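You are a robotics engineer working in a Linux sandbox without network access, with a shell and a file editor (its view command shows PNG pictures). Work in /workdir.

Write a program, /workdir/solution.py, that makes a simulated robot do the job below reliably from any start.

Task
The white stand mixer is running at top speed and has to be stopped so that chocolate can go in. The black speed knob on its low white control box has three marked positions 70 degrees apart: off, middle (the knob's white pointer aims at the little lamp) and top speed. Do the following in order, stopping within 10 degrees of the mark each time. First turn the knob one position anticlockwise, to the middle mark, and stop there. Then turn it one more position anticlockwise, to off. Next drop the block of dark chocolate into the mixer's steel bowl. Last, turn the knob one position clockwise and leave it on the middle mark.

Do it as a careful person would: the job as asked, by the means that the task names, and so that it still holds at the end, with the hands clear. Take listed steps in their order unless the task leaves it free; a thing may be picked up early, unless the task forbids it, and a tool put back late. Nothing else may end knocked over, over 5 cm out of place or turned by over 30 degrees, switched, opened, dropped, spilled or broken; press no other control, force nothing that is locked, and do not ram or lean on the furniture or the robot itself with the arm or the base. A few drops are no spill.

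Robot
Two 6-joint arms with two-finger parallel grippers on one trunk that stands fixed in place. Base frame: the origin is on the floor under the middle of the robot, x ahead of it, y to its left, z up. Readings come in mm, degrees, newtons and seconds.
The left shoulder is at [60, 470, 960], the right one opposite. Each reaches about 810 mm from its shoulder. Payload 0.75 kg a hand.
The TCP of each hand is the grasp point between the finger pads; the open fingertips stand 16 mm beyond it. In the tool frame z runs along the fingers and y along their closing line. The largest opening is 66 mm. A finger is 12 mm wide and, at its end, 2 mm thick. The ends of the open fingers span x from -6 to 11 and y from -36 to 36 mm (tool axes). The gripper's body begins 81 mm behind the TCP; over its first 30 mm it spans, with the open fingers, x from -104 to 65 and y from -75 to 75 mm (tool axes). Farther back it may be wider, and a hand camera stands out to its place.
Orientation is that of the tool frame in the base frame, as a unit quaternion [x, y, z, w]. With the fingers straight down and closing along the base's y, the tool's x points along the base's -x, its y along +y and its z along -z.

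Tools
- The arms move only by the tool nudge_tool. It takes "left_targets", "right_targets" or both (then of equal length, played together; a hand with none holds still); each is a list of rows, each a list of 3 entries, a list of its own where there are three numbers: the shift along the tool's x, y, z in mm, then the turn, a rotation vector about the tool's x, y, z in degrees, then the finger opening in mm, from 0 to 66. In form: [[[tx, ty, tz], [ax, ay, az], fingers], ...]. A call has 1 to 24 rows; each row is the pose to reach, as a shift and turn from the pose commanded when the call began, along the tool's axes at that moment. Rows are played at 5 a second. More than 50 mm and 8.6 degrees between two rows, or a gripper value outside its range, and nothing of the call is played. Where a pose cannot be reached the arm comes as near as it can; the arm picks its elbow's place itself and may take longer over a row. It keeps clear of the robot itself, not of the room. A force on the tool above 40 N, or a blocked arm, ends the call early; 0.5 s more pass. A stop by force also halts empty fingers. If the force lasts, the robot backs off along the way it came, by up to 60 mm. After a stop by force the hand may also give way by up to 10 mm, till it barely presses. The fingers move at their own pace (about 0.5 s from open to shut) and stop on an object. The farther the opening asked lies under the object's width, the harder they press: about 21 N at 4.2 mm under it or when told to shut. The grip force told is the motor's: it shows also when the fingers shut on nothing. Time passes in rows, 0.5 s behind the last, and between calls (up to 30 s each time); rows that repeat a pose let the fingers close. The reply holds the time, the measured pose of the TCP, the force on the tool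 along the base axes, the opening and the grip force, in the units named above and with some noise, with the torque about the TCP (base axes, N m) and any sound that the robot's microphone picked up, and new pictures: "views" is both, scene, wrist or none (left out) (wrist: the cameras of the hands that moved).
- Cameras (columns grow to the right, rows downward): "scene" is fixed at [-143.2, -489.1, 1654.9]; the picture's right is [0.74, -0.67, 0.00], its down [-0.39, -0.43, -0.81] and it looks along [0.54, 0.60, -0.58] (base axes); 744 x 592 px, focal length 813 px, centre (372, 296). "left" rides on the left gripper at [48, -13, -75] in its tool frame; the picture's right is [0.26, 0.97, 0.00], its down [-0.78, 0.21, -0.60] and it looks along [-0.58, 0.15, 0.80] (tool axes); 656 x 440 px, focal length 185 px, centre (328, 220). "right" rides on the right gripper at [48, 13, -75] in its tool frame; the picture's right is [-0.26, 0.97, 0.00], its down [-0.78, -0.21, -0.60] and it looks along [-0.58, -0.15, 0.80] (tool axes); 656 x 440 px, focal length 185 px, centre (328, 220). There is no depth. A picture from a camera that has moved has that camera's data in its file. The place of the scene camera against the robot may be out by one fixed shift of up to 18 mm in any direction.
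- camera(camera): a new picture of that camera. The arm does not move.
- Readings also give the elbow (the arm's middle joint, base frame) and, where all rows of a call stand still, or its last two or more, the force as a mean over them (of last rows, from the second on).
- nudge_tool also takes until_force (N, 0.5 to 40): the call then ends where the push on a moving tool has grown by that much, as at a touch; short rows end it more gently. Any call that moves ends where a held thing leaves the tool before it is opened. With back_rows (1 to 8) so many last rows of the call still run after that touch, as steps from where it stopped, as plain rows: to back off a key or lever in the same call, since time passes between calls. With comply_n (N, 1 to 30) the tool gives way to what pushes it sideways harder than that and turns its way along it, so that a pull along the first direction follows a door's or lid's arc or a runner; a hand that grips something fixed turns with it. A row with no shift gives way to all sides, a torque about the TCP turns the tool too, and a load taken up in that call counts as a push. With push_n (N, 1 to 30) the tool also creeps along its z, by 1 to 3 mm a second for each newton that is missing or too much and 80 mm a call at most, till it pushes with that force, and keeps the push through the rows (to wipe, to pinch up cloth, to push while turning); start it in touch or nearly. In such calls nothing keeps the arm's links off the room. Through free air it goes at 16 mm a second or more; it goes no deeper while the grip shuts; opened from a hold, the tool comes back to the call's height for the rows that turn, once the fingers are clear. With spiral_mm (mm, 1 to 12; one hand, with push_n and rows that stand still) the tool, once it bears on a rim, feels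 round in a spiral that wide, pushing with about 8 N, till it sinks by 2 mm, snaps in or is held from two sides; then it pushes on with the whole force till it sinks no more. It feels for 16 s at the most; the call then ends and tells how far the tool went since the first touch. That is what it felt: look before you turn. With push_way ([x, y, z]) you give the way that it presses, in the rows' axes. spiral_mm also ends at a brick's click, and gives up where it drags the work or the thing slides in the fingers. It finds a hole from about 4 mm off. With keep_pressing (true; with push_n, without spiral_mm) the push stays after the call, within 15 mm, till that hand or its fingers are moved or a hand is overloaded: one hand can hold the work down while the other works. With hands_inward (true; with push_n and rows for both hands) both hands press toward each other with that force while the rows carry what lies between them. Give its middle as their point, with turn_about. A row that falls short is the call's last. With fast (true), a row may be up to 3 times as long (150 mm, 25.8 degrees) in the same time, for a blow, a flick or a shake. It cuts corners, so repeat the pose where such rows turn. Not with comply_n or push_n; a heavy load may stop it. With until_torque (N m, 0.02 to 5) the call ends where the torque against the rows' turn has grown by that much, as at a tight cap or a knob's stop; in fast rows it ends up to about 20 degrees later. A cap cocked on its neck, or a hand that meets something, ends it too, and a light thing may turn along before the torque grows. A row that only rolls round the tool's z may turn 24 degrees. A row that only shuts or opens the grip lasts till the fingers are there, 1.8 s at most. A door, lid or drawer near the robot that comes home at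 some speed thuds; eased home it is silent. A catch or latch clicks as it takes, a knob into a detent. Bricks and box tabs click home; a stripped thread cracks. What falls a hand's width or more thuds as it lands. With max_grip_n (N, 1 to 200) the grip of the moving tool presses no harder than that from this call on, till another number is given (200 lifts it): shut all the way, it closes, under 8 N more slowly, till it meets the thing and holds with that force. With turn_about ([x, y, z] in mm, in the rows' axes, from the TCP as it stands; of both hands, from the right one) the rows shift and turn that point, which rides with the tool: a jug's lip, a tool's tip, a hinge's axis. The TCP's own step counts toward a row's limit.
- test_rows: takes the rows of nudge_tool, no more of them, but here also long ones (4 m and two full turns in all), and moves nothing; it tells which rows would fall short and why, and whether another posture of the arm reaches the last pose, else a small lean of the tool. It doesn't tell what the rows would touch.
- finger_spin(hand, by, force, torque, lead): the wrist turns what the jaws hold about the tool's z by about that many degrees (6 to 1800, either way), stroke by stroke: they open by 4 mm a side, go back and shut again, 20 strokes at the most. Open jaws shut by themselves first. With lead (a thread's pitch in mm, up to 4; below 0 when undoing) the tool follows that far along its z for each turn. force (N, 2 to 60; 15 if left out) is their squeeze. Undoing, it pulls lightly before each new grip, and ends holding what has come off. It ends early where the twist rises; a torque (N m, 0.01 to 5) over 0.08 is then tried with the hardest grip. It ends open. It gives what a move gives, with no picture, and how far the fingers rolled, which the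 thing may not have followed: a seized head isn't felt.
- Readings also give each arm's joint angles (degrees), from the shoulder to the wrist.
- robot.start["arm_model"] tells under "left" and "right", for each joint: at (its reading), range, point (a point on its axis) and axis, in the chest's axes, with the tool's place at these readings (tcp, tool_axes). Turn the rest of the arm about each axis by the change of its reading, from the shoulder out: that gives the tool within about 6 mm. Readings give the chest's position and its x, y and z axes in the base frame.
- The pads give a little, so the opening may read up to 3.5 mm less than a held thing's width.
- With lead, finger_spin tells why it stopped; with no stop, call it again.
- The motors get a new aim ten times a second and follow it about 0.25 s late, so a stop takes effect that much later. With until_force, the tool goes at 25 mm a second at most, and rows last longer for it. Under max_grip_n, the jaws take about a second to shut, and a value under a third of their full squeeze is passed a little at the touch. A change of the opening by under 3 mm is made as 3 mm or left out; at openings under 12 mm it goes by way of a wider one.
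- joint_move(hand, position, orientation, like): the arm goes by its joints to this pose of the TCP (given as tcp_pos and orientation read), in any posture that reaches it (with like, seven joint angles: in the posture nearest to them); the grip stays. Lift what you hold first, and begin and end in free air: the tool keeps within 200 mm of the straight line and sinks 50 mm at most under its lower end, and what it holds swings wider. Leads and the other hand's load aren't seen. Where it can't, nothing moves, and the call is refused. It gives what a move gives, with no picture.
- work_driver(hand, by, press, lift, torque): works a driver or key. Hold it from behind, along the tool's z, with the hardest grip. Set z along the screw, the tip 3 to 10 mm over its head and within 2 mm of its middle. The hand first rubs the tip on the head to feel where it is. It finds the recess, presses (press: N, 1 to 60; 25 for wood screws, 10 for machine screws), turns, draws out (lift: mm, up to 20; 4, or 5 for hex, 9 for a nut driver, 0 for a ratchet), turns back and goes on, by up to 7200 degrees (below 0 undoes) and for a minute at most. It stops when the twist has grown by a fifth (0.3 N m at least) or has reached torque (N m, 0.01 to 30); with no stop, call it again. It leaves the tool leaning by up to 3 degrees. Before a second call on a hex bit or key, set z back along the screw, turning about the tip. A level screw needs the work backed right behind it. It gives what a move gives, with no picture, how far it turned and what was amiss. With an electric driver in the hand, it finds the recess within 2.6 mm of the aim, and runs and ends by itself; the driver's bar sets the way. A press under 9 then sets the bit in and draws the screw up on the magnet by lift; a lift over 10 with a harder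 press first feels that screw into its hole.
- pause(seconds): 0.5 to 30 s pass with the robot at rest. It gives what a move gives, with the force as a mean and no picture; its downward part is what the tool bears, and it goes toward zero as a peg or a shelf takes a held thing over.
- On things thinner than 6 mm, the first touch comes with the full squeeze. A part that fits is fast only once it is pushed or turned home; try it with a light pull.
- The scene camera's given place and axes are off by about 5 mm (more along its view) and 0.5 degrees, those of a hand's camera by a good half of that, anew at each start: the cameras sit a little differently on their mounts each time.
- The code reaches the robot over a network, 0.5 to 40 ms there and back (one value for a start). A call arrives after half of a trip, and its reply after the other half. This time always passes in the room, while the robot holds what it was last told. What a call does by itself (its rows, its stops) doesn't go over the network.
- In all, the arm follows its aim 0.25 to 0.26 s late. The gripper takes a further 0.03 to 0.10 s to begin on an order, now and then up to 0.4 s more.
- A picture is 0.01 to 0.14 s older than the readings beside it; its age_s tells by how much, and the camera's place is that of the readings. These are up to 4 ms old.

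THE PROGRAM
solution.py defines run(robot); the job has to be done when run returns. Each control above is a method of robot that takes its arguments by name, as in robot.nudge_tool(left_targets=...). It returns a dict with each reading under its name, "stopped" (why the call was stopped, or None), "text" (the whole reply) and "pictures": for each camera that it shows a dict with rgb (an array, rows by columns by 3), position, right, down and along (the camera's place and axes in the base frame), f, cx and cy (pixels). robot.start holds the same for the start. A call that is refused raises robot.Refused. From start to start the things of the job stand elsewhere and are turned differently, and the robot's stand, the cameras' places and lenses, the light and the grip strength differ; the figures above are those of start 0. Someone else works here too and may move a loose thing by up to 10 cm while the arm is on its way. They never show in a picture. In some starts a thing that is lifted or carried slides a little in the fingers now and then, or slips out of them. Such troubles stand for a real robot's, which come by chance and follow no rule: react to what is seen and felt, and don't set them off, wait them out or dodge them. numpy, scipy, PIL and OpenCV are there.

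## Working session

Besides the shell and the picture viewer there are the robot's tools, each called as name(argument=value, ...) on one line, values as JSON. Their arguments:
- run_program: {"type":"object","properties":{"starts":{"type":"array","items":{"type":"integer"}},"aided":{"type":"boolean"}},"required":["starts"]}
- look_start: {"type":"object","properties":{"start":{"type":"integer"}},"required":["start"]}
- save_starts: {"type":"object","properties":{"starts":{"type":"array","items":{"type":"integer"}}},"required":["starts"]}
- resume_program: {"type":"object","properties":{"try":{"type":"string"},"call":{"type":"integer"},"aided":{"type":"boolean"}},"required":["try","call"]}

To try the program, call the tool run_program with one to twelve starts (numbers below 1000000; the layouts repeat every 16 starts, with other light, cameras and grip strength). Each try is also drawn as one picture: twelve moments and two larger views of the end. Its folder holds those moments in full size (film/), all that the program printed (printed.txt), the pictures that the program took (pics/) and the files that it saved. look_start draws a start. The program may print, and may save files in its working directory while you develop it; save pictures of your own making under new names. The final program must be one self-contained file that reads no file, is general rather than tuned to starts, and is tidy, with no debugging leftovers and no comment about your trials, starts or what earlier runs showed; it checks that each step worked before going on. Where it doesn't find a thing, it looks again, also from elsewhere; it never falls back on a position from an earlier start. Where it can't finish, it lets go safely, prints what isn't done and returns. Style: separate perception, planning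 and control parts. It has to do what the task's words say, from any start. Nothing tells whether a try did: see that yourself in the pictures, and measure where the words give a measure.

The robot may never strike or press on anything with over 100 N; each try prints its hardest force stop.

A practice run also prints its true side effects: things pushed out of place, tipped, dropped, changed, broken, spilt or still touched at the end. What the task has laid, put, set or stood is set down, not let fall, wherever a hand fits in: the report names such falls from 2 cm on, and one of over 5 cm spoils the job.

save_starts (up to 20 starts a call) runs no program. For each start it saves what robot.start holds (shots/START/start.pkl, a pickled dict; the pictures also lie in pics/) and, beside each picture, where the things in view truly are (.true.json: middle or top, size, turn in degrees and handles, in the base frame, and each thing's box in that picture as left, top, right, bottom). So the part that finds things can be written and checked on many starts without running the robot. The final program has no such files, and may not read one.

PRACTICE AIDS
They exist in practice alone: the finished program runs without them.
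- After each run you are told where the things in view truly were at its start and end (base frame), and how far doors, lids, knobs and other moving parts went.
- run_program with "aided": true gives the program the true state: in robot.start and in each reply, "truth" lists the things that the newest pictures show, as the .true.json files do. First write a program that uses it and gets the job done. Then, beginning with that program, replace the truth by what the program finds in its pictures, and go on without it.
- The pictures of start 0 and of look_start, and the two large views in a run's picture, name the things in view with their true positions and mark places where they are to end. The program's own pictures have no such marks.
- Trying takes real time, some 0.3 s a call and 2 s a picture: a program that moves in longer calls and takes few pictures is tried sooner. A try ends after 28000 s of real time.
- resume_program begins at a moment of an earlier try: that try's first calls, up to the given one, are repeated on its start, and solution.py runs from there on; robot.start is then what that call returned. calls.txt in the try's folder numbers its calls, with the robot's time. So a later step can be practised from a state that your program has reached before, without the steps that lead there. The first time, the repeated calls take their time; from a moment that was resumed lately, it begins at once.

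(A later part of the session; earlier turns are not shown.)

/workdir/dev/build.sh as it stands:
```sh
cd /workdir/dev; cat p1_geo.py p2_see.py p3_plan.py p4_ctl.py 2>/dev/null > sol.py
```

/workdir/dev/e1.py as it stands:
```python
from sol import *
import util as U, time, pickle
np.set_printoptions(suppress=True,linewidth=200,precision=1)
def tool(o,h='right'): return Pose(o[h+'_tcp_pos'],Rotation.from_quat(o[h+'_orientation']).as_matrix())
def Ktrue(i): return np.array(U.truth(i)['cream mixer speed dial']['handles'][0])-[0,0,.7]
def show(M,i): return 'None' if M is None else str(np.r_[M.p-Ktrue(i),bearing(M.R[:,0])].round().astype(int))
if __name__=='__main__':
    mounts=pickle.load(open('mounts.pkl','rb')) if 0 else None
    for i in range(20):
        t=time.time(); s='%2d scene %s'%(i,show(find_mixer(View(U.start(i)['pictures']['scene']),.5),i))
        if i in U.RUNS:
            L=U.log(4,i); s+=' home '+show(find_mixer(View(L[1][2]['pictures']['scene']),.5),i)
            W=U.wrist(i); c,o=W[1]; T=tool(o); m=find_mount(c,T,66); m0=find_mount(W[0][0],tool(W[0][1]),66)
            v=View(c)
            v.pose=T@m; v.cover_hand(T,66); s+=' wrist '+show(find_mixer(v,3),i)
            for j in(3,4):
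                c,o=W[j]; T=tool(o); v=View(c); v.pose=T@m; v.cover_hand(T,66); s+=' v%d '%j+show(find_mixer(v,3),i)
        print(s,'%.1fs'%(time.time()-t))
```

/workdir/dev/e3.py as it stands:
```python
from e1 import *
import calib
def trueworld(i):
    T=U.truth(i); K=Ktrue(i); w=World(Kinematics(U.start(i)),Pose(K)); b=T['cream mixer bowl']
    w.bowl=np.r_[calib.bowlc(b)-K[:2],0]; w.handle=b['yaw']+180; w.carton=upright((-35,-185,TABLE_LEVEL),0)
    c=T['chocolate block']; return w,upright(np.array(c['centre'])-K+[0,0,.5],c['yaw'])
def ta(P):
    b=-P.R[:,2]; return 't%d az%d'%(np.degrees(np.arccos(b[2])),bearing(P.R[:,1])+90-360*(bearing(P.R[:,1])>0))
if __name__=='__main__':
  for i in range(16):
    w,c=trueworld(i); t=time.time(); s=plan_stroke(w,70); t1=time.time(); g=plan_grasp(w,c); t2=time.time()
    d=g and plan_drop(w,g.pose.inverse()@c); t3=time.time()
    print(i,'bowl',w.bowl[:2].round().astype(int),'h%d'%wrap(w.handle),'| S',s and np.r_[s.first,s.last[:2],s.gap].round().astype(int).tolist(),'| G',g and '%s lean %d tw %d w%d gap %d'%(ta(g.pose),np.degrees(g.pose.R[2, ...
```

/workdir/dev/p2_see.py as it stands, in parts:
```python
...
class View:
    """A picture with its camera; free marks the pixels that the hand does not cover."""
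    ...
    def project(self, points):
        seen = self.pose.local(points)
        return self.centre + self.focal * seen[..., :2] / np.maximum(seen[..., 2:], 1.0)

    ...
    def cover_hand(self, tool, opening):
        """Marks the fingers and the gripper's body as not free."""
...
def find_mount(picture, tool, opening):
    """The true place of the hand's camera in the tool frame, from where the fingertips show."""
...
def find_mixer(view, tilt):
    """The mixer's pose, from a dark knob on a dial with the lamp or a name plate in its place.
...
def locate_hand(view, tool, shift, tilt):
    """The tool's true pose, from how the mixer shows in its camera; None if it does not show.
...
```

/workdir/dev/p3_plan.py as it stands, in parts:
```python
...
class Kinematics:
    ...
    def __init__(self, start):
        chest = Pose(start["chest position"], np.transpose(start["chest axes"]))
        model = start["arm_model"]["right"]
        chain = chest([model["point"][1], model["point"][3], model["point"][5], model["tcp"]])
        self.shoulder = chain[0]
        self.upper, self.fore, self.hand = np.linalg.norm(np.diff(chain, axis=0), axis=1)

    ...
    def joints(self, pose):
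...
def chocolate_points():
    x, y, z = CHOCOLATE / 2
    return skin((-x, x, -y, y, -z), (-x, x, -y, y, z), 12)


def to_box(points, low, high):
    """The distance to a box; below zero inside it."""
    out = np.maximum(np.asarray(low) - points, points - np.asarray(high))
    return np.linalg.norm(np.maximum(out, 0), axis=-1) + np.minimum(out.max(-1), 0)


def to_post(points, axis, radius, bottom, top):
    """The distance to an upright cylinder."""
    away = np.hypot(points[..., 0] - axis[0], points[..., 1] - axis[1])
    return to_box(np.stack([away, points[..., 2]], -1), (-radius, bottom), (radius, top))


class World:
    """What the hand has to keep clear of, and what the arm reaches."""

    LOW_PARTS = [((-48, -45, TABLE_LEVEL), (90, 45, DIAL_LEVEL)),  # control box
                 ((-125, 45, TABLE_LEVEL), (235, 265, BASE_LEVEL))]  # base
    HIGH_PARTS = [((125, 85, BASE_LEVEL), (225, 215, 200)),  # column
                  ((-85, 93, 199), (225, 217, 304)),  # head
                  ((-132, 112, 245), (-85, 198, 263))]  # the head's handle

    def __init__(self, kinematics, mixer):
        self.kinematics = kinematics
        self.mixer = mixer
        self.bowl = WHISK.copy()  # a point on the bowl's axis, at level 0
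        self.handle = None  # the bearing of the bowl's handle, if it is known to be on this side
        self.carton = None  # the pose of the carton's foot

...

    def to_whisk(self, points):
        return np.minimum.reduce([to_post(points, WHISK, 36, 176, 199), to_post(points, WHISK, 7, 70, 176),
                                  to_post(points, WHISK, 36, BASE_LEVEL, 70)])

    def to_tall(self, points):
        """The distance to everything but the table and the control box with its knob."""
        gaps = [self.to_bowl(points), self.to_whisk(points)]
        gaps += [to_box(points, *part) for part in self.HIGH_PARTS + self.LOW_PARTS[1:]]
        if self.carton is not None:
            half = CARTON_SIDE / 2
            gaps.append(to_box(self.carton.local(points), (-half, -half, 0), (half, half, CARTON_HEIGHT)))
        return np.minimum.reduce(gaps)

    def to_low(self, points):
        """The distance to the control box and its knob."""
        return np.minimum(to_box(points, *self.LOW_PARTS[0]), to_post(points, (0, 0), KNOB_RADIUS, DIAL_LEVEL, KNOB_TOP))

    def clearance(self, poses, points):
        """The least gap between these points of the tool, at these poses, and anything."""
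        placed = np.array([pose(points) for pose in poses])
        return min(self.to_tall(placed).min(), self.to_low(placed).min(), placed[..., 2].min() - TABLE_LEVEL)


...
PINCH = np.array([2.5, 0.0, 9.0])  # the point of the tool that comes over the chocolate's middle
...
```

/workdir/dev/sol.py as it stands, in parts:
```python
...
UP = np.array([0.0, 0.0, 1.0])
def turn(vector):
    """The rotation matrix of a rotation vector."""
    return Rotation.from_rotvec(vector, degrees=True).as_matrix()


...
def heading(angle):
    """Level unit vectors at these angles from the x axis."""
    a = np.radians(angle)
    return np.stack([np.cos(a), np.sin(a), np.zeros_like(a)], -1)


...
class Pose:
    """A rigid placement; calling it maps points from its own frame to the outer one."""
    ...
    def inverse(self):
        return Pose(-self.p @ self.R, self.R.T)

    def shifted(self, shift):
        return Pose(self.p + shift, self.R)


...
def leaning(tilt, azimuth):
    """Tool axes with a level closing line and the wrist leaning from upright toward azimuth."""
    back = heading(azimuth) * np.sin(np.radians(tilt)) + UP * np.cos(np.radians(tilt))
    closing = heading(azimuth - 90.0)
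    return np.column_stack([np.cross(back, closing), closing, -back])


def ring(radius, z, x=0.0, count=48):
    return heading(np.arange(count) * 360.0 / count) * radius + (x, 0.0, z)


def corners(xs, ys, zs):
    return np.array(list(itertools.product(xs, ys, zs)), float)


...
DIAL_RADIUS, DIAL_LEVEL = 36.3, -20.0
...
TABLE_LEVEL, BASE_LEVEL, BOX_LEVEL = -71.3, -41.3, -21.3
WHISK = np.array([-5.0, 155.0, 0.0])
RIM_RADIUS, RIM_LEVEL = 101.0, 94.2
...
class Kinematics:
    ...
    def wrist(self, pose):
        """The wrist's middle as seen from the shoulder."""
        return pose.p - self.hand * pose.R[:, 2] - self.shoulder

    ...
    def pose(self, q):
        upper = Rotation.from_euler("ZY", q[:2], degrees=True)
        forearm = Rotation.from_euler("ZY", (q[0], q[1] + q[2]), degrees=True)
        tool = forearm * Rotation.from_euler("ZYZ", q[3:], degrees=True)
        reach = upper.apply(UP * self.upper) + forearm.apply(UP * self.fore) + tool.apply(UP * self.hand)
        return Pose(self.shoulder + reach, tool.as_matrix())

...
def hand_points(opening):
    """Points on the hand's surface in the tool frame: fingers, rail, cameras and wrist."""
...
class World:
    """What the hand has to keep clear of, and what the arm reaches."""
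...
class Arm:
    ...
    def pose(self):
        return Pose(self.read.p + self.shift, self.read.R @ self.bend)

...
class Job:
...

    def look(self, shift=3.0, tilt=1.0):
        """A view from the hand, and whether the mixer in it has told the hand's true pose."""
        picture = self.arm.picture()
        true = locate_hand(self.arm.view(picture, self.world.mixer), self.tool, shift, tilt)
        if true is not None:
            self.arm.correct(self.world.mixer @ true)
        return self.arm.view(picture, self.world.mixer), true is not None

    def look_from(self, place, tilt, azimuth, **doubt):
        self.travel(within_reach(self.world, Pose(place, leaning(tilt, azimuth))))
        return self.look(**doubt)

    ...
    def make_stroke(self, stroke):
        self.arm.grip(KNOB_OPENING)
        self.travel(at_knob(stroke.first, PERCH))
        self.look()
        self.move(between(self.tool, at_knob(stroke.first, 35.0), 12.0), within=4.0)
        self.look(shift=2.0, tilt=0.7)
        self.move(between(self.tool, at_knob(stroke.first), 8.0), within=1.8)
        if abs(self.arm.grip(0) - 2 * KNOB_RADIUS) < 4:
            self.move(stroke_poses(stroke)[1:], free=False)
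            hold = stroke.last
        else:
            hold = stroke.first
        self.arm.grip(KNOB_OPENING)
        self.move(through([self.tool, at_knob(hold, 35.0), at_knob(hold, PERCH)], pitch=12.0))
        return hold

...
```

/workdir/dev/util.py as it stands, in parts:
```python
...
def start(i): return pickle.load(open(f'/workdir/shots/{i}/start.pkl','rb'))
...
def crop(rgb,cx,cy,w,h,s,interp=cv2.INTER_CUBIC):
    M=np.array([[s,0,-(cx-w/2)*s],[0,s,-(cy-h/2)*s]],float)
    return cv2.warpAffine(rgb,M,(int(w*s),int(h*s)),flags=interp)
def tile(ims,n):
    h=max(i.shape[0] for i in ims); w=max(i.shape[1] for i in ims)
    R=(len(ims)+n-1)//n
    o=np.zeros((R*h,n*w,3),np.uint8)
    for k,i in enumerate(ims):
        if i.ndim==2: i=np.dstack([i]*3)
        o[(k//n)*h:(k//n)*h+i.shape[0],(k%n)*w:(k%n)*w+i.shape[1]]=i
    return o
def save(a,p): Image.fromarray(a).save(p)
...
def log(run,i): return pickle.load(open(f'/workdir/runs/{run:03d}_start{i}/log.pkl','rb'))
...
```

run_program(starts=[0], aided=true)

```text
start 0: the program crashed; ended at 8 s after 5 calls; force stops 0; side effects: none; picture: runs/005_start0/film.png
truly, at the start (base frame, mm): cream mixer speed dial middle [520.0, -75.0, 928.0], turned to 140.0 degrees (shut 0.0, open 140.0); chocolate block middle [409.0, -128.0, 868.0], turned -89.0 degrees; cream mixer bowl middle [504.0, 93.0, 958.0], turned -106.0 degrees; lid middle [485.0, -260.0, 991.0], turned -90.0 degrees; single cream carton middle [485.0, -260.0, 926.0], turned -90.0 degrees
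truly, at the end (base frame, mm): cream mixer speed dial middle [520.0, -75.0, 928.0], turned to 140.0 degrees (shut 0.0, open 140.0); chocolate block middle [409.0, -128.0, 868.0], turned -89.0 degrees; cream mixer bowl middle [504.0, 93.0, 958.0], turned -106.0 degrees; lid middle [485.0, -260.0, 991.0], turned -90.0 degrees; single cream carton middle [485.0, -260.0, 926.0], turned -90.0 degrees; cream mixer head middle [601.0, 80.0, 1169.0], turned to -0.0 degrees (shut 0.0, open 58.0); cream mixer whisk middle [515.0, 80.0, 962.0], turned to 21351.7 degrees (shut 0.0, open 360.0); cream dish middle [725.0, -240.0, 891.0], turned -90.0 degrees
truly, parts that move: cream mixer speed dial turns from 0 (shut) to 140 (open) degrees: 140 at the start, 140 to 140 on the way, 140 at the end; cream mixer head turns from 0 (shut) to 58 (open) degrees: -0 at the start, -0 to -0 on the way, -0 at the end; cream mixer whisk turns from 0 (shut) to 360 (open) degrees: 21323.4 at the start, 21323.4 to 21351.7 on the way, 21351.7 at the end
Traceback (most recent call last):
  File "solution.py", line 1002, in run
    j.find_the_mixer(); j.tag='survey'; j.survey(); j.set_knob(MIDDLE); j.set_knob(OFF)
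                                        ~~~~~~~~^^
  File "solution.py", line 900, in survey
    views = [self.look_from(*look, shift=5.0, tilt=2.5)[0] for look in self.BOWL_LOOKS + self.TABLE_LOOKS[:1]]
             ~~~~~~~~~~~~~~^^^^^^^^^^^^^^^^^^^^^^^^^^^^
TypeError: Job.look_from() got multiple values for argument 'tilt'
```

```bash
cd /workdir/dev && python3 - <<'E'
s=open('p4_ctl.py').read()
s=s.replace("def look(self, shift=3.0, tilt=1.0):","def look(self, doubt=(3.0, 1.0)):").replace("self.tool, shift, tilt)","self.tool, *doubt)")
s=s.replace("def look_from(self, place, tilt, azimuth, **doubt):","def look_from(self, place, tilt, azimuth):").replace("self.look(**doubt)","self.look(doubt=(5.0, 2.0))").replace("(*look, shift=5.0, tilt=2.5)","(*look)").replace("self.look(shift=2.0, tilt=0.7)","self.look(doubt=(2.0, 0.7))")
open('p4_ctl.py','w').write(s)
E
sh build.sh; cat sol.py p5_aid.py > ../solution.py; wc -l sol.py
```

```text
971 sol.py
```

run_program(starts=[0], aided=true)

```text
start 0: the program ran to its end; ended at 131 s after 96 calls; force stops 0; side effects: none; picture: runs/006_start0/film.png
truly, at the start (base frame, mm): cream mixer speed dial middle [520.0, -75.0, 928.0], turned to 140.0 degrees (shut 0.0, open 140.0); chocolate block middle [409.0, -128.0, 868.0], turned -89.0 degrees; cream mixer bowl middle [504.0, 93.0, 958.0], turned -106.0 degrees; lid middle [485.0, -260.0, 991.0], turned -90.0 degrees; single cream carton middle [485.0, -260.0, 926.0], turned -90.0 degrees
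truly, at the end (base frame, mm): cream mixer speed dial middle [520.0, -75.0, 928.0], turned to 69.9 degrees (shut 0.0, open 140.0); chocolate block middle [463.0, 77.0, 902.0], turned -101.0 degrees; cream mixer bowl middle [504.0, 93.0, 958.0], turned -106.0 degrees; lid middle [485.0, -260.0, 991.0], turned -90.0 degrees; single cream carton middle [485.0, -260.0, 926.0], turned -90.0 degrees; cream mixer head middle [601.0, 80.0, 1169.0], turned to -0.0 degrees (shut 0.0, open 58.0); cream mixer whisk middle [515.0, 80.0, 962.0], turned to 80214.9 degrees (shut 0.0, open 360.0); cream dish middle [725.0, -240.0, 891.0], turned -90.0 degrees
truly, parts that move: cream mixer speed dial turns from 0 (shut) to 140 (open) degrees: 140 at the start, 4.9 to 140 on the way, 69.9 at the end; cream mixer head turns from 0 (shut) to 58 (open) degrees: -0 at the start, -0 to -0 on the way, -0 at the end; cream mixer whisk turns from 0 (shut) to 360 (open) degrees: 21436.6 at the start, 21436.6 to 80214.9 on the way, 80214.9 at the end
ptr -67.0/-70.0 ptr 0.3/-3.5 ptr 0.5/-3.5 ptr 66.5/65.1 w 42.6 choc [463.0, 77.0, 902.0] ptr 64.4/65.1 ptr 3.6/0.1
```

View /workdir/runs/006_start0/film.png

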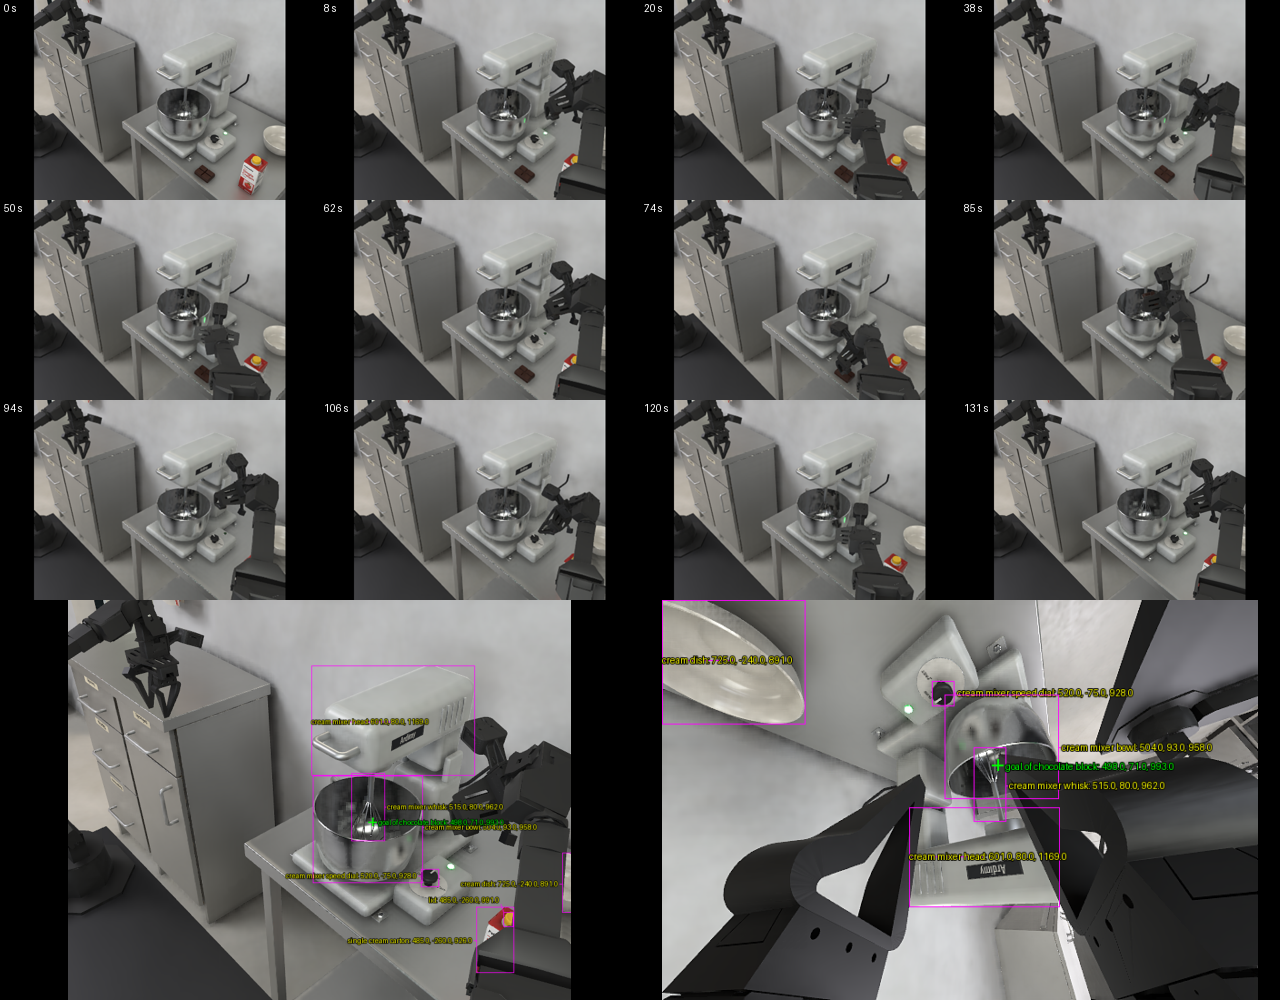

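```bash
cd /workdir
cd dev; cat > show.py <<'E'
import sys,util as U,numpy as np
np.set_printoptions(suppress=True,linewidth=200,precision=1)
L=U.log(int(sys.argv[1]),int(sys.argv[2])); a,b=(map(int,sys.argv[3:5])) if len(sys.argv)>3 else (0,999)
n_=0
for n,k,o,s in L[1:]:
    if n!='note': n_+=1
    if not a<=n_<=b: continue
    if n=='note': print('    ',{x:(y.round(1).tolist() if hasattr(y,'round') else y) for x,y in k.items() if y is not None})
    elif n=='nudge_tool':
        ex=[l for l in o['text'].split('\n') if not l.startswith(('left_','right_','time','chest','right joints','left joints'))]
        print(n_,s['tag'],len(k['right_targets']),'F',np.round(o['right_force']).astype(int),'w',o['right_grip_width'],o['stopped'] or '',ex or '')
    else: print(n_,n,k.get('camera',''),'shift',s['shift'])
E
python3 show.py 6 0 14 34;  python3 show.py 6 0 52 76
```

```text
14 stroke 2 F [1 0 4] w 48.1  
15 stroke 7 F [16 14  2] w 48.1  
     {'err': [1.8, -3.5, -5.7], 'rot': [-0.3, 0.1, 0.0], 'free': True}
16 camera right shift [ 0.4 -1.8 -2. ]
17 stroke 4 F [3 1 6] w 48.1  
18 stroke 2 F [-13 -13  -2] w 48.1  
19 stroke 2 F [-13 -12  -2] w 48.1  
     {'err': [-0.3, -0.6, -2.2], 'rot': [-0.5, 0.3, -0.0], 'within': 4.0, 'free': True}
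20 camera right shift [ 0.8 -2.5 -3.1]
21 stroke 6 F [2 3 5] w 48.1  
22 stroke 2 F [12 10 -4] w 48.1  
23 stroke 2 F [15 12 -3] w 48.1  
     {'err': [0.2, -0.4, -0.9], 'rot': [-0.2, -0.1, 0.0], 'within': 1.8, 'free': True}
24 stroke 2 F [13 10 -1] w 31.7  
25 stroke 21 F [-28 -15   1] w 31.7  
     {'err': [1.6, -1.3, -2.1], 'rot': [-0.9, -0.1, -0.6], 'free': False}
26 stroke 2 F [-8 -5 -2] w 47.7  
27 stroke 8 F [-22 -11  -8] w 47.7  
     {'err': [-1.4, 2.0, 0.4], 'rot': [0.0, 0.0, -0.4], 'free': True}
28 pointer 3 F [14  7  0] w 47.7  
     {'err': [0.5, 0.8, 8.7], 'rot': [0.5, -1.0, 0.2], 'free': True}
29 camera right shift [ 1.2 -2.6 -3.3]
30 pointer 9 F [21 13  5] w 47.7  
     {'err': [-0.6, -0.3, -2.2], 'rot': [-0.3, 0.6, 0.1], 'free': True}
31 camera right shift [ 0.8 -1.2 -1.9]
32 stroke 2 F [19 11  4] w 47.7  
33 stroke 8 F [16 14  3] w 47.7  
     {'err': [-0.3, 0.6, -0.8], 'rot': [0.1, -0.2, 0.1], 'free': True}
34 camera right shift [ 0.2 -1.2 -2.4]
52 pick 11 F [2 3 6] w 61.8  
     {'err': [2.2, 0.8, 5.5], 'rot': [0.2, 0.1, -0.3], 'free': True}
53 camera right shift [-2.4 -1.9 -0.6]
54 pick 6 F [3 2 6] w 61.8  
55 pick 2 F [1 0 6] w 61.8  
     {'err': [0.9, -0.6, -0.4], 'rot': [0.2, 0.1, -0.3], 'within': 3.0, 'free': True}
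56 camera right shift [-2.4 -1.9 -0.6]
57 pick 6 F [3 1 6] w 61.8  
     {'err': [-0.0, 0.4, 1.2], 'rot': [0.2, 0.1, -0.0], 'within': 2.0, 'free': True}
58 pick 2 F [5 2 7] w 42.6  
59 pick 8 F [  0   1 -10] w 42.6  
     {'err': [-2.2, 0.9, -6.7], 'rot': [-0.4, -0.0, 0.2], 'free': True}
60 drop 11 F [15 10  2] w 42.6  
     {'err': [-0.2, 1.1, -1.4], 'rot': [-0.4, 0.0, 0.2], 'within': 5.0, 'free': True}
61 camera right shift [-2.4 -1.9 -0.6]
62 drop 11 F [-15 -13  -6] w 42.6  
     {'err': [-0.8, 1.0, 1.6], 'rot': [0.0, -0.1, 0.1], 'within': 3.0, 'free': True}
63 camera right shift [-2.4 -1.9 -0.6]
64 drop 6 F [0 0 4] w 42.6  
     {'err': [1.7, -1.4, -1.1], 'rot': [0.1, -0.3, 0.0], 'free': True}
65 camera scene shift [-2.4 -1.9 -0.6]
66 drop 2 F [-1 -2  0] w 65.5  ['heard: thud']
67 drop 14 F [14 10  2] w 65.5  
     {'err': [-0.9, 0.9, 0.2], 'rot': [0.1, 0.3, 0.1], 'free': True}
68 inside 5 F [-19 -10 -12] w 65.5  
     {'err': [-0.9, 3.9, 1.9], 'rot': [0.3, -0.2, 0.0], 'free': True}
69 camera right shift [-2.4 -1.9 -0.6]
70 survey 5 F [17 10  7] w 65.5  
     {'err': [-0.3, -2.1, -0.8], 'rot': [0.2, 0.0, 0.1], 'free': True}
71 camera right shift [-2.4 -1.9 -0.6]
72 survey 7 F [12 12  7] w 65.5  
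     {'err': [1.1, 1.1, 0.8], 'rot': [-0.0, -0.2, 0.0], 'free': True}
73 camera right shift [-0.3 -1.7 -0.4]
74 survey 7 F [-16 -12 -13] w 65.5  
     {'err': [-3.8, -0.5, 1.4], 'rot': [0.0, 0.2, -0.1], 'free': True}
75 camera right shift [-0.6 -1.8 -0.9]
76 pointer 8 F [-18 -10  -5] w 65.5  
     {'err': [3.7, -1.9, 2.0], 'rot': [-0.1, -0.1, -0.3], 'free': True}
```

```bash
cd /workdir/dev && cat >> e1.py <<'E'
def frames(run,i):
    """(call, tag, view in the believed mixer frame, tool, truth dict, picture) for each wrist picture"""
    out=[]; n_=0; T={}
    for n,k,o,s in U.log(run,i):
        if n not in('note','start'): n_+=1
        T={**T,**{t['name']:t for t in o.get('truth') or []}}
        if n=='camera' and s['mixer']:
            M=Pose(*s['mixer']); c=o['pictures'][k['camera']]; v=View(c)
            if k['camera']=='right':
                rd=v.pose@Pose(*s['gm']).inverse(); t=M.inverse()@Pose(rd.p+s['shift'],rd.R@s['bend']); v.pose=t@Pose(*s['mount']); v.cover_hand(t,s['width'])
                out.append(dict(n=n_,tag=s['tag'],v=v,tool=t,T=T,pic=c,mount=Pose(*s['mount']),w=s['width'],M=M))
            else: out.append(dict(n=n_,tag='scene',v=v,T=T,pic=c,M=M))
    return out
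def relocate(f,d=(5,2)):
    t=locate_hand(f['v'],f['tool'],*d)
    if t is not None: f['tool']=t; f['v'].pose=t@f['mount']
    return t is not None
E
python3 - <<'E'
s=open('e1.py').read(); a=s.index("if __name__"); b=s.index("def frames")
open('e1.py','w').write(s[:a]+s[b:]+s[a:b])
E
cat > v2.py <<'E'
from e1 import *
cams=pickle.load(open('cams.pkl','rb'))
def boxes(z,v,s,o):
    for lo,hi in World.HIGH_PARTS:
        C=corners(*zip(lo,hi)); uv=(v.project(C)-o)*s
        for a in range(8):
            for b in range(a):
                if (C[a]!=C[b]).sum()==1: cv2.line(z,tuple(uv[a].astype(int)),tuple(uv[b].astype(int)),(0,0,255),1)
    for r,h in((36,176),(36,199),(36,70),(36,20),(101,94)):
        if r<100: cv2.polylines(z,[((v.project(ring(r,h)+WHISK)-o)*s).astype('i4')],True,(0,160,0),1)
ims=[]
F=frames(6,0); f=[f for f in F if f['n']==65][0]; g=[f for f in F if f['n']==63][0]
L=[l for l in U.log(6,0) if l[0]!='note']; o=L[64][2]; s=L[64][3]; rd=tool(o); t=f['M'].inverse()@Pose(rd.p+s['shift'],rd.R@s['bend'])
v=f['v']; v.pose=find_mixer(View(U.start(0)['pictures']['scene']),.3).inverse()@v.pose
c=v.project(np.array([0,60,180.])); z=U.crop(f['pic']['rgb'],*c,320,320,2); z=(255*(z/255)**.6).astype('u1'); o=c-160; boxes(z,v,2,o)
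for q in (v.project(t(hand_points(42)))-o)*2: cv2.circle(z,tuple(q.astype(int)),1,(255,0,0),-1)
ims.append(z)
for i in (10,7,11,12):
    v=View(cams[i]); v.pose=Pose(-Ktrue(i))@v.pose; c=v.project(np.array([30,155,170.])); z=U.crop(cams[i]['rgb'],*c,320,320,2); boxes(z,v,2,c-160); ims.append(z)
W=U.wrist(8); m=find_mount(W[1][0],tool(W[1][1]),66); c,o=W[7]; t=Pose(-Ktrue(8))@tool(o); v=View(c); v.pose=t@m; v.cover_hand(t,66); v.pose=locate_hand(v,t,4,2)@m
z=U.crop(c['rgb'],330,290,320,320,2); boxes(z,v,2,np.array([170,130])); ims.append(z[::-1,::-1])
U.save(U.tile(ims,3),'a.png')
E
python3 v2.py
```

```text
(no output)
```

View /workdir/dev/a.png

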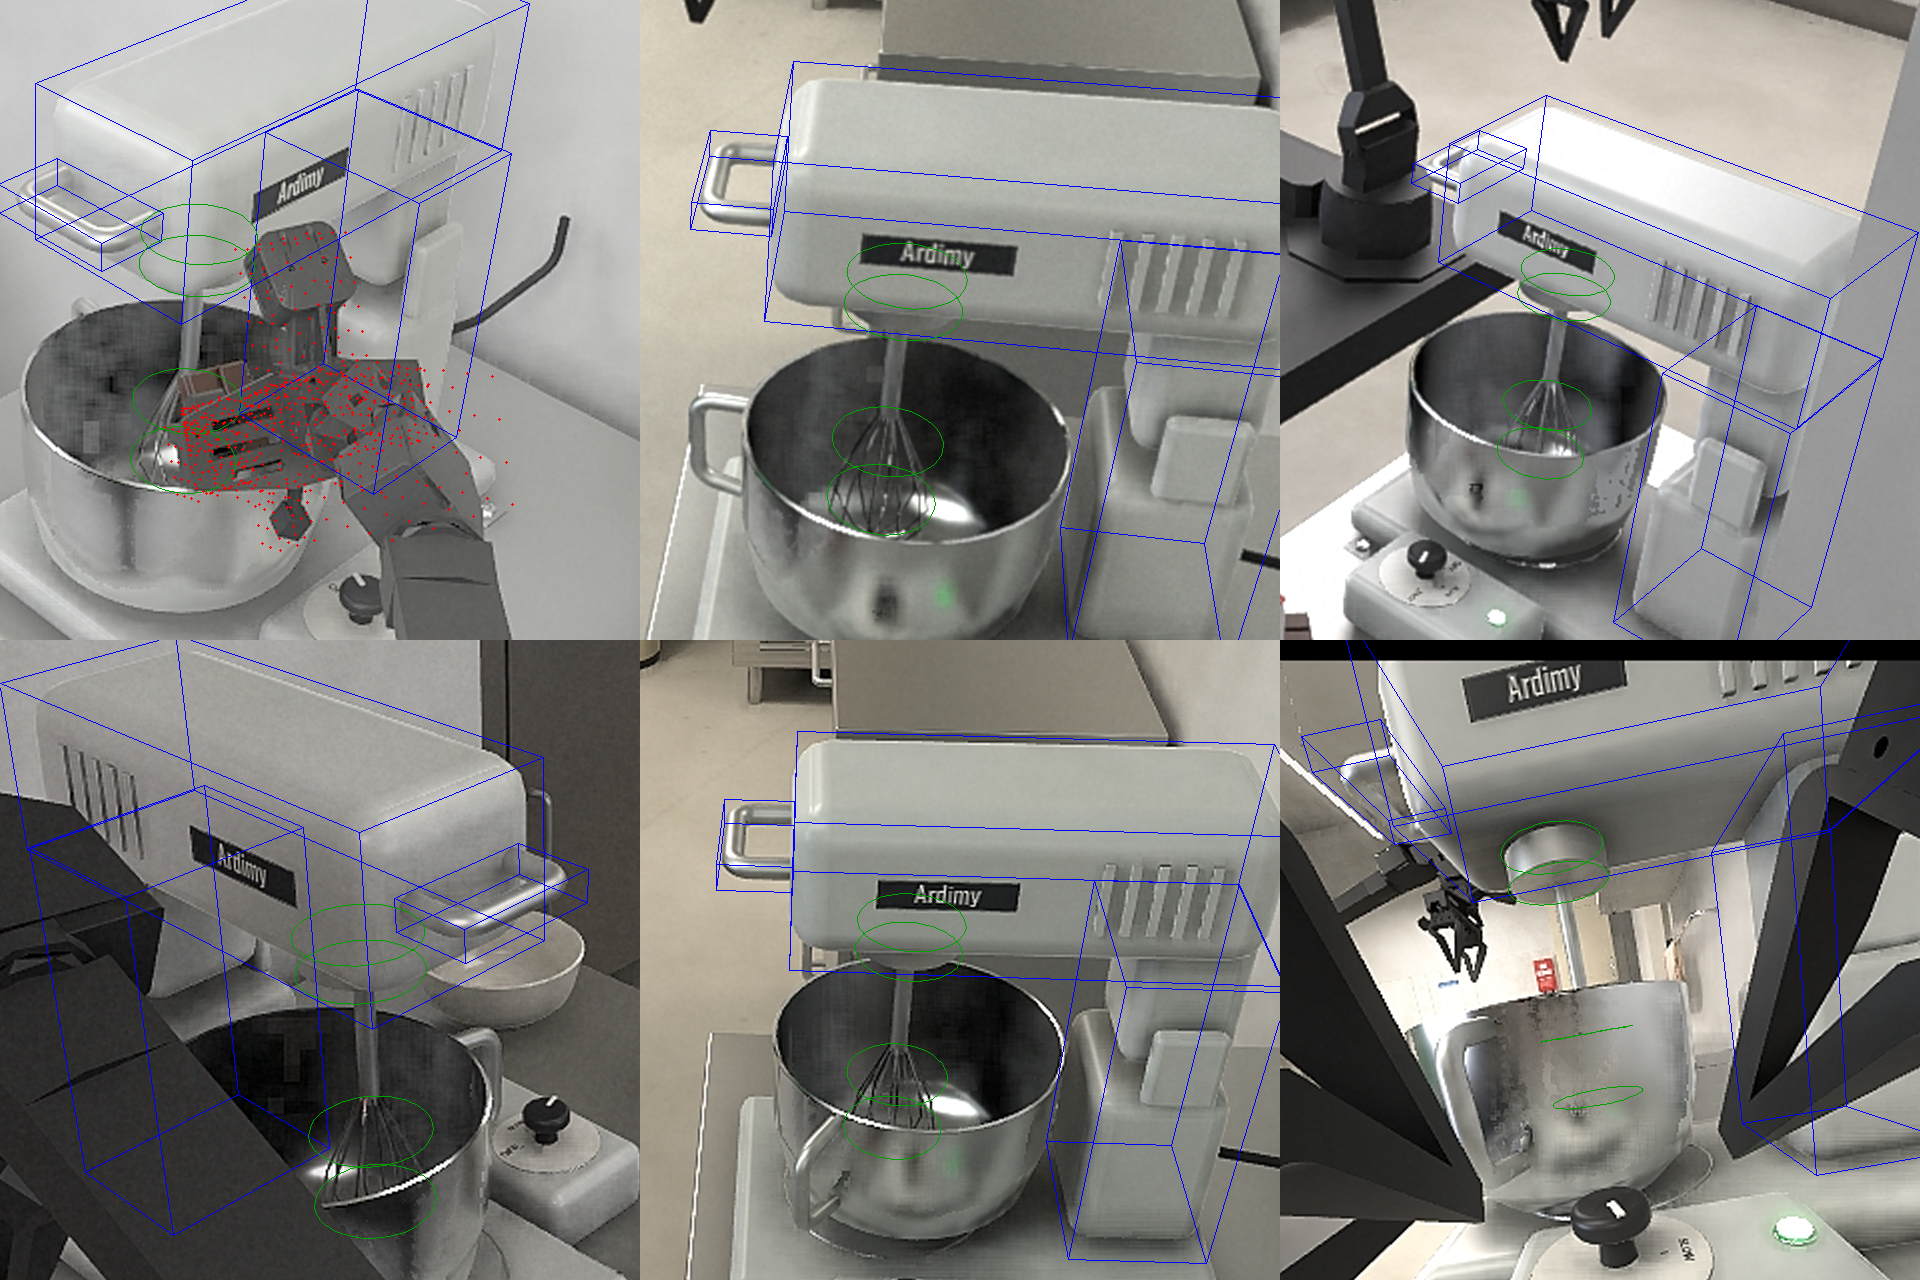

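```bash
cd /workdir/dev && python3 - <<'E'
s=open('p3_plan.py').read()
a=s.index("    def to_whisk"); b=s.index("    def to_tall")
s=s[:a]+'''    def to_whisk(self, points):
        balloon = np.interp(points[..., 2], (20, 90), (35, 7))
        shaft = np.hypot(points[..., 0] - WHISK[0], points[..., 1] - WHISK[1]) - balloon
        return np.minimum(np.maximum(shaft, points[..., 2] - 199), to_post(points, WHISK, 35, 178, 199))

'''+s[b:]
a=s.index("    LOW_PARTS = ["); b=s.index("    def __init__(self, kinematics, mixer)")
s=s[:a]+'''    # The mixer's boxes: two corners and the rounding of the edges.
    CONTROL_BOX = ((-48, -45, TABLE_LEVEL - 10), (90, 45, DIAL_LEVEL), 8)
    BODY = [((-125, 45, TABLE_LEVEL - 10), (235, 265, BASE_LEVEL), 8),  # base
            ((125, 90, BASE_LEVEL), (225, 215, 200), 8),  # column
            ((-83, 93, 199), (225, 217, 304), 18),  # head
            ((-130, 114, 246), (-70, 196, 262), 6)]  # the head's handle

'''+s[b:]
s=s.replace("self.HIGH_PARTS + self.LOW_PARTS[1:]","self.BODY").replace("*self.LOW_PARTS[0]","*self.CONTROL_BOX")
s=s.replace('''def to_box(points, low, high):
    """The distance to a box; below zero inside it."""
    out = np.maximum(np.asarray(low) - points, points - np.asarray(high))
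    return np.linalg.norm(np.maximum(out, 0), axis=-1) + np.minimum(out.max(-1), 0)''','''def to_box(points, low, high, rounding=0.0):
    """The distance to a box; below zero inside it."""
    out = np.maximum(np.asarray(low) - points, points - np.asarray(high)) + rounding
    return np.linalg.norm(np.maximum(out, 0), axis=-1) + np.minimum(out.max(-1), 0) - rounding''')
open('p3_plan.py','w').write(s)
E
sh build.sh; cat > e4.py <<'E'
from e3 import *
from scipy.optimize import differential_evolution as de
H=hand_points(56)[::2]; C=chocolate_points()
def ev(x,w,gt,roll,minw):
    tilt,az,px,py,pz=x[:5]; r=x[5] if roll is None else roll
    held=Pose(PINCH+[0,0,0],leaning(gt,0).T); load=held(C); P=Pose((px,py,pz),leaning(tilt,az)@turn(UP*r))
    L=P(load); ins=RIM_RADIUS-np.linalg.norm((L-w.bowl)[:,:2],axis=1).max(); fw=np.linalg.norm((P(held.p)-WHISK)[:2])
    pts=np.vstack([H,load]); g=w.clearance([P,P.shifted(heading(az)*30),P.shifted(heading(az)*60)],pts)
    q=w.kinematics.joints(w.mixer@P); d=np.linalg.norm(w.kinematics.wrist(w.mixer@P))
    return min(g,ins,fw-minw+15,592-d+15,q[4]-14+15,L[:,2].min()-RIM_LEVEL),g,ins,fw
for i in (14,4,11):
    w,c=trueworld(i)
    for gt,roll,minw in((10,0,30),(10,0,50),(45,0,50),(-20,0,50),(10,None,50)):
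        s=de(lambda x:-ev(x,w,gt,roll,minw)[0],[(30,100),(-190,-60),(-100,90),(80,200),(110,180),(-120,120)],seed=1,maxiter=45,popsize=9,polish=False,tol=1e-3)
        print(i,gt,roll,minw,s.x.round().astype(int),np.round(ev(s.x,w,gt,roll,minw)))
E
time python3 e4.py
```

```text
14 10 0 30 [ 100 -168  -70  197  144  -85] [15. 15. 16. 71.]
14 10 0 50 [ 100 -168  -70  199  144   19] [15. 16. 15. 72.]
14 45 0 50 [  89 -169  -55  187  140   75] [13. 13. 14. 54.]
14 -20 0 50 [  98 -170  -60  186  142   39] [16. 16. 16. 56.]
14 10 None 50 [  96 -165  -67  199  150  -13] [16. 16. 16. 70.]
4 10 0 30 [ 100 -164  -79  160  146  -50] [17. 17. 17. 65.]
4 10 0 50 [ 100 -164  -78  158  145  -29] [17. 17. 17. 65.]
4 45 0 50 [  86 -116  -55  164  141  107] [14. 14. 14. 49.]
4 -20 0 50 [  96 -162  -66  160  146  -90] [18. 18. 18. 53.]
4 10 None 50 [ 100 -164  -78  158  146    4] [16. 16. 17. 64.]
11 10 0 30 [  92 -100    1  100  141  -96] [11. 11. 11. 47.]
11 10 0 50 [  94 -167  -60  164  140   60] [11. 11. 18. 47.]
11 45 0 50 [  74 -102   40  131  143  -99] [13. 13. 14. 49.]
11 -20 0 50 [  78 -105   59  131  146  -70] [13. 13. 13. 68.]
11 10 None 50 [  92 -160  -58  181  142    7] [11. 11. 12. 53.]
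real	0m58.313s
user	0m58.053s
sys	0m0.113s
```

```bash
cd /workdir; ls dev; wc -l dev/p*.py; cat dev/p1_geo.py
```

```text
a.png
b.png
ba.pkl
ba.py
base.py
build.sh
calib.py
cams.pkl
e1.py
e2.py
e3.py
e4.py
eng.py
fing.py
kin.py
lag.py
m0.png
m1.png
m2.png
mounts.pkl
ov.py
p1_geo.py
p2_see.py
p3_plan.py
p4_ctl.py
p5_aid.py
show.py
sol.py
t1.py
t2.py
t3.py
t4.py
t5.py
util.py
v1.py
v2.py
  105 dev/p1_geo.py
  298 dev/p2_see.py
  316 dev/p3_plan.py
  254 dev/p4_ctl.py
   37 dev/p5_aid.py
 1010 total
"""Stop the stand mixer in two steps, drop the chocolate in, and restart it on the middle mark.

The file has four parts: geometry and the sizes of the things, perception, planning, control.
Lengths are in mm and angles in degrees.  The mixer's frame has its origin in the middle of the
knob's head, x toward the lamp and z up.  Only the right arm works.
"""
import functools
import itertools
from collections import namedtuple

import cv2
import numpy as np
from scipy import ndimage
from scipy.spatial.transform import Rotation

# ======================================================================================
# Geometry and the sizes of the things
# ======================================================================================

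UP = np.array([0.0, 0.0, 1.0])


def turn(vector):
    """The rotation matrix of a rotation vector."""
    return Rotation.from_rotvec(vector, degrees=True).as_matrix()


def turn_of(matrix):
    """The rotation vector of a rotation matrix."""
    return Rotation.from_matrix(matrix).as_rotvec(degrees=True)


def heading(angle):
    """Level unit vectors at these angles from the x axis."""
    a = np.radians(angle)
    return np.stack([np.cos(a), np.sin(a), np.zeros_like(a)], -1)


def bearing(vector):
    return float(np.degrees(np.arctan2(vector[1], vector[0])))


def wrap(angle):
    return (angle + 180.0) % 360.0 - 180.0


class Pose:
    """A rigid placement; calling it maps points from its own frame to the outer one."""

    def __init__(self, p=(0, 0, 0), R=None):
        self.p = np.array(p, float)
        self.R = np.eye(3) if R is None else np.array(R, float)

    def __call__(self, points):
        return np.asarray(points, float) @ self.R.T + self.p

    def __matmul__(self, other):
        return Pose(self(other.p), self.R @ other.R)

    def local(self, points):
        return (np.asarray(points, float) - self.p) @ self.R

    def inverse(self):
        return Pose(-self.p @ self.R, self.R.T)

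    def shifted(self, shift):
        return Pose(self.p + shift, self.R)


def upright(p, yaw):
    return Pose(p, turn(UP * yaw))


def leaning(tilt, azimuth):
    """Tool axes with a level closing line and the wrist leaning from upright toward azimuth."""
    back = heading(azimuth) * np.sin(np.radians(tilt)) + UP * np.cos(np.radians(tilt))
    closing = heading(azimuth - 90.0)
    return np.column_stack([np.cross(back, closing), closing, -back])


def ring(radius, z, x=0.0, count=48):
    return heading(np.arange(count) * 360.0 / count) * radius + (x, 0.0, z)


def corners(xs, ys, zs):
    return np.array(list(itertools.product(xs, ys, zs)), float)


# The marks, as the pointer's angle from the lamp; anticlockwise counts up.
TOP_SPEED, MIDDLE, OFF = -70.0, 0.0, 70.0

KNOB_RADIUS, KNOB_TOP, KNOB_EDGE, STEM_RADIUS = 15.6, 4.9, 2.9, 7.0
DIAL_RADIUS, DIAL_LEVEL = 36.3, -20.0
LAMP_RADIUS, LAMP = 7.4, np.array([70.3, 0.0, -18.6])
PLATES = np.array([(10.5, 93.1, 254.0), (10.5, 216.9, 254.0)])
PLATE_HALF = np.array([42.4, 0.0, 9.8])
TABLE_LEVEL, BASE_LEVEL, BOX_LEVEL = -71.3, -41.3, -21.3
WHISK = np.array([-5.0, 155.0, 0.0])
RIM_RADIUS, RIM_LEVEL = 101.0, 94.2
CHOCOLATE = np.array([60.0, 44.0, 17.0])
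CARTON_SIDE, CARTON_HEIGHT = 57.0, 136.0
FULL_OPENING = 66.0

# The space in front of the robot in which the mixer is looked for, in the base frame.
WORK_MIDDLE, WORK_RADIUS = np.array([400.0, 0.0, 950.0]), 900.0
```

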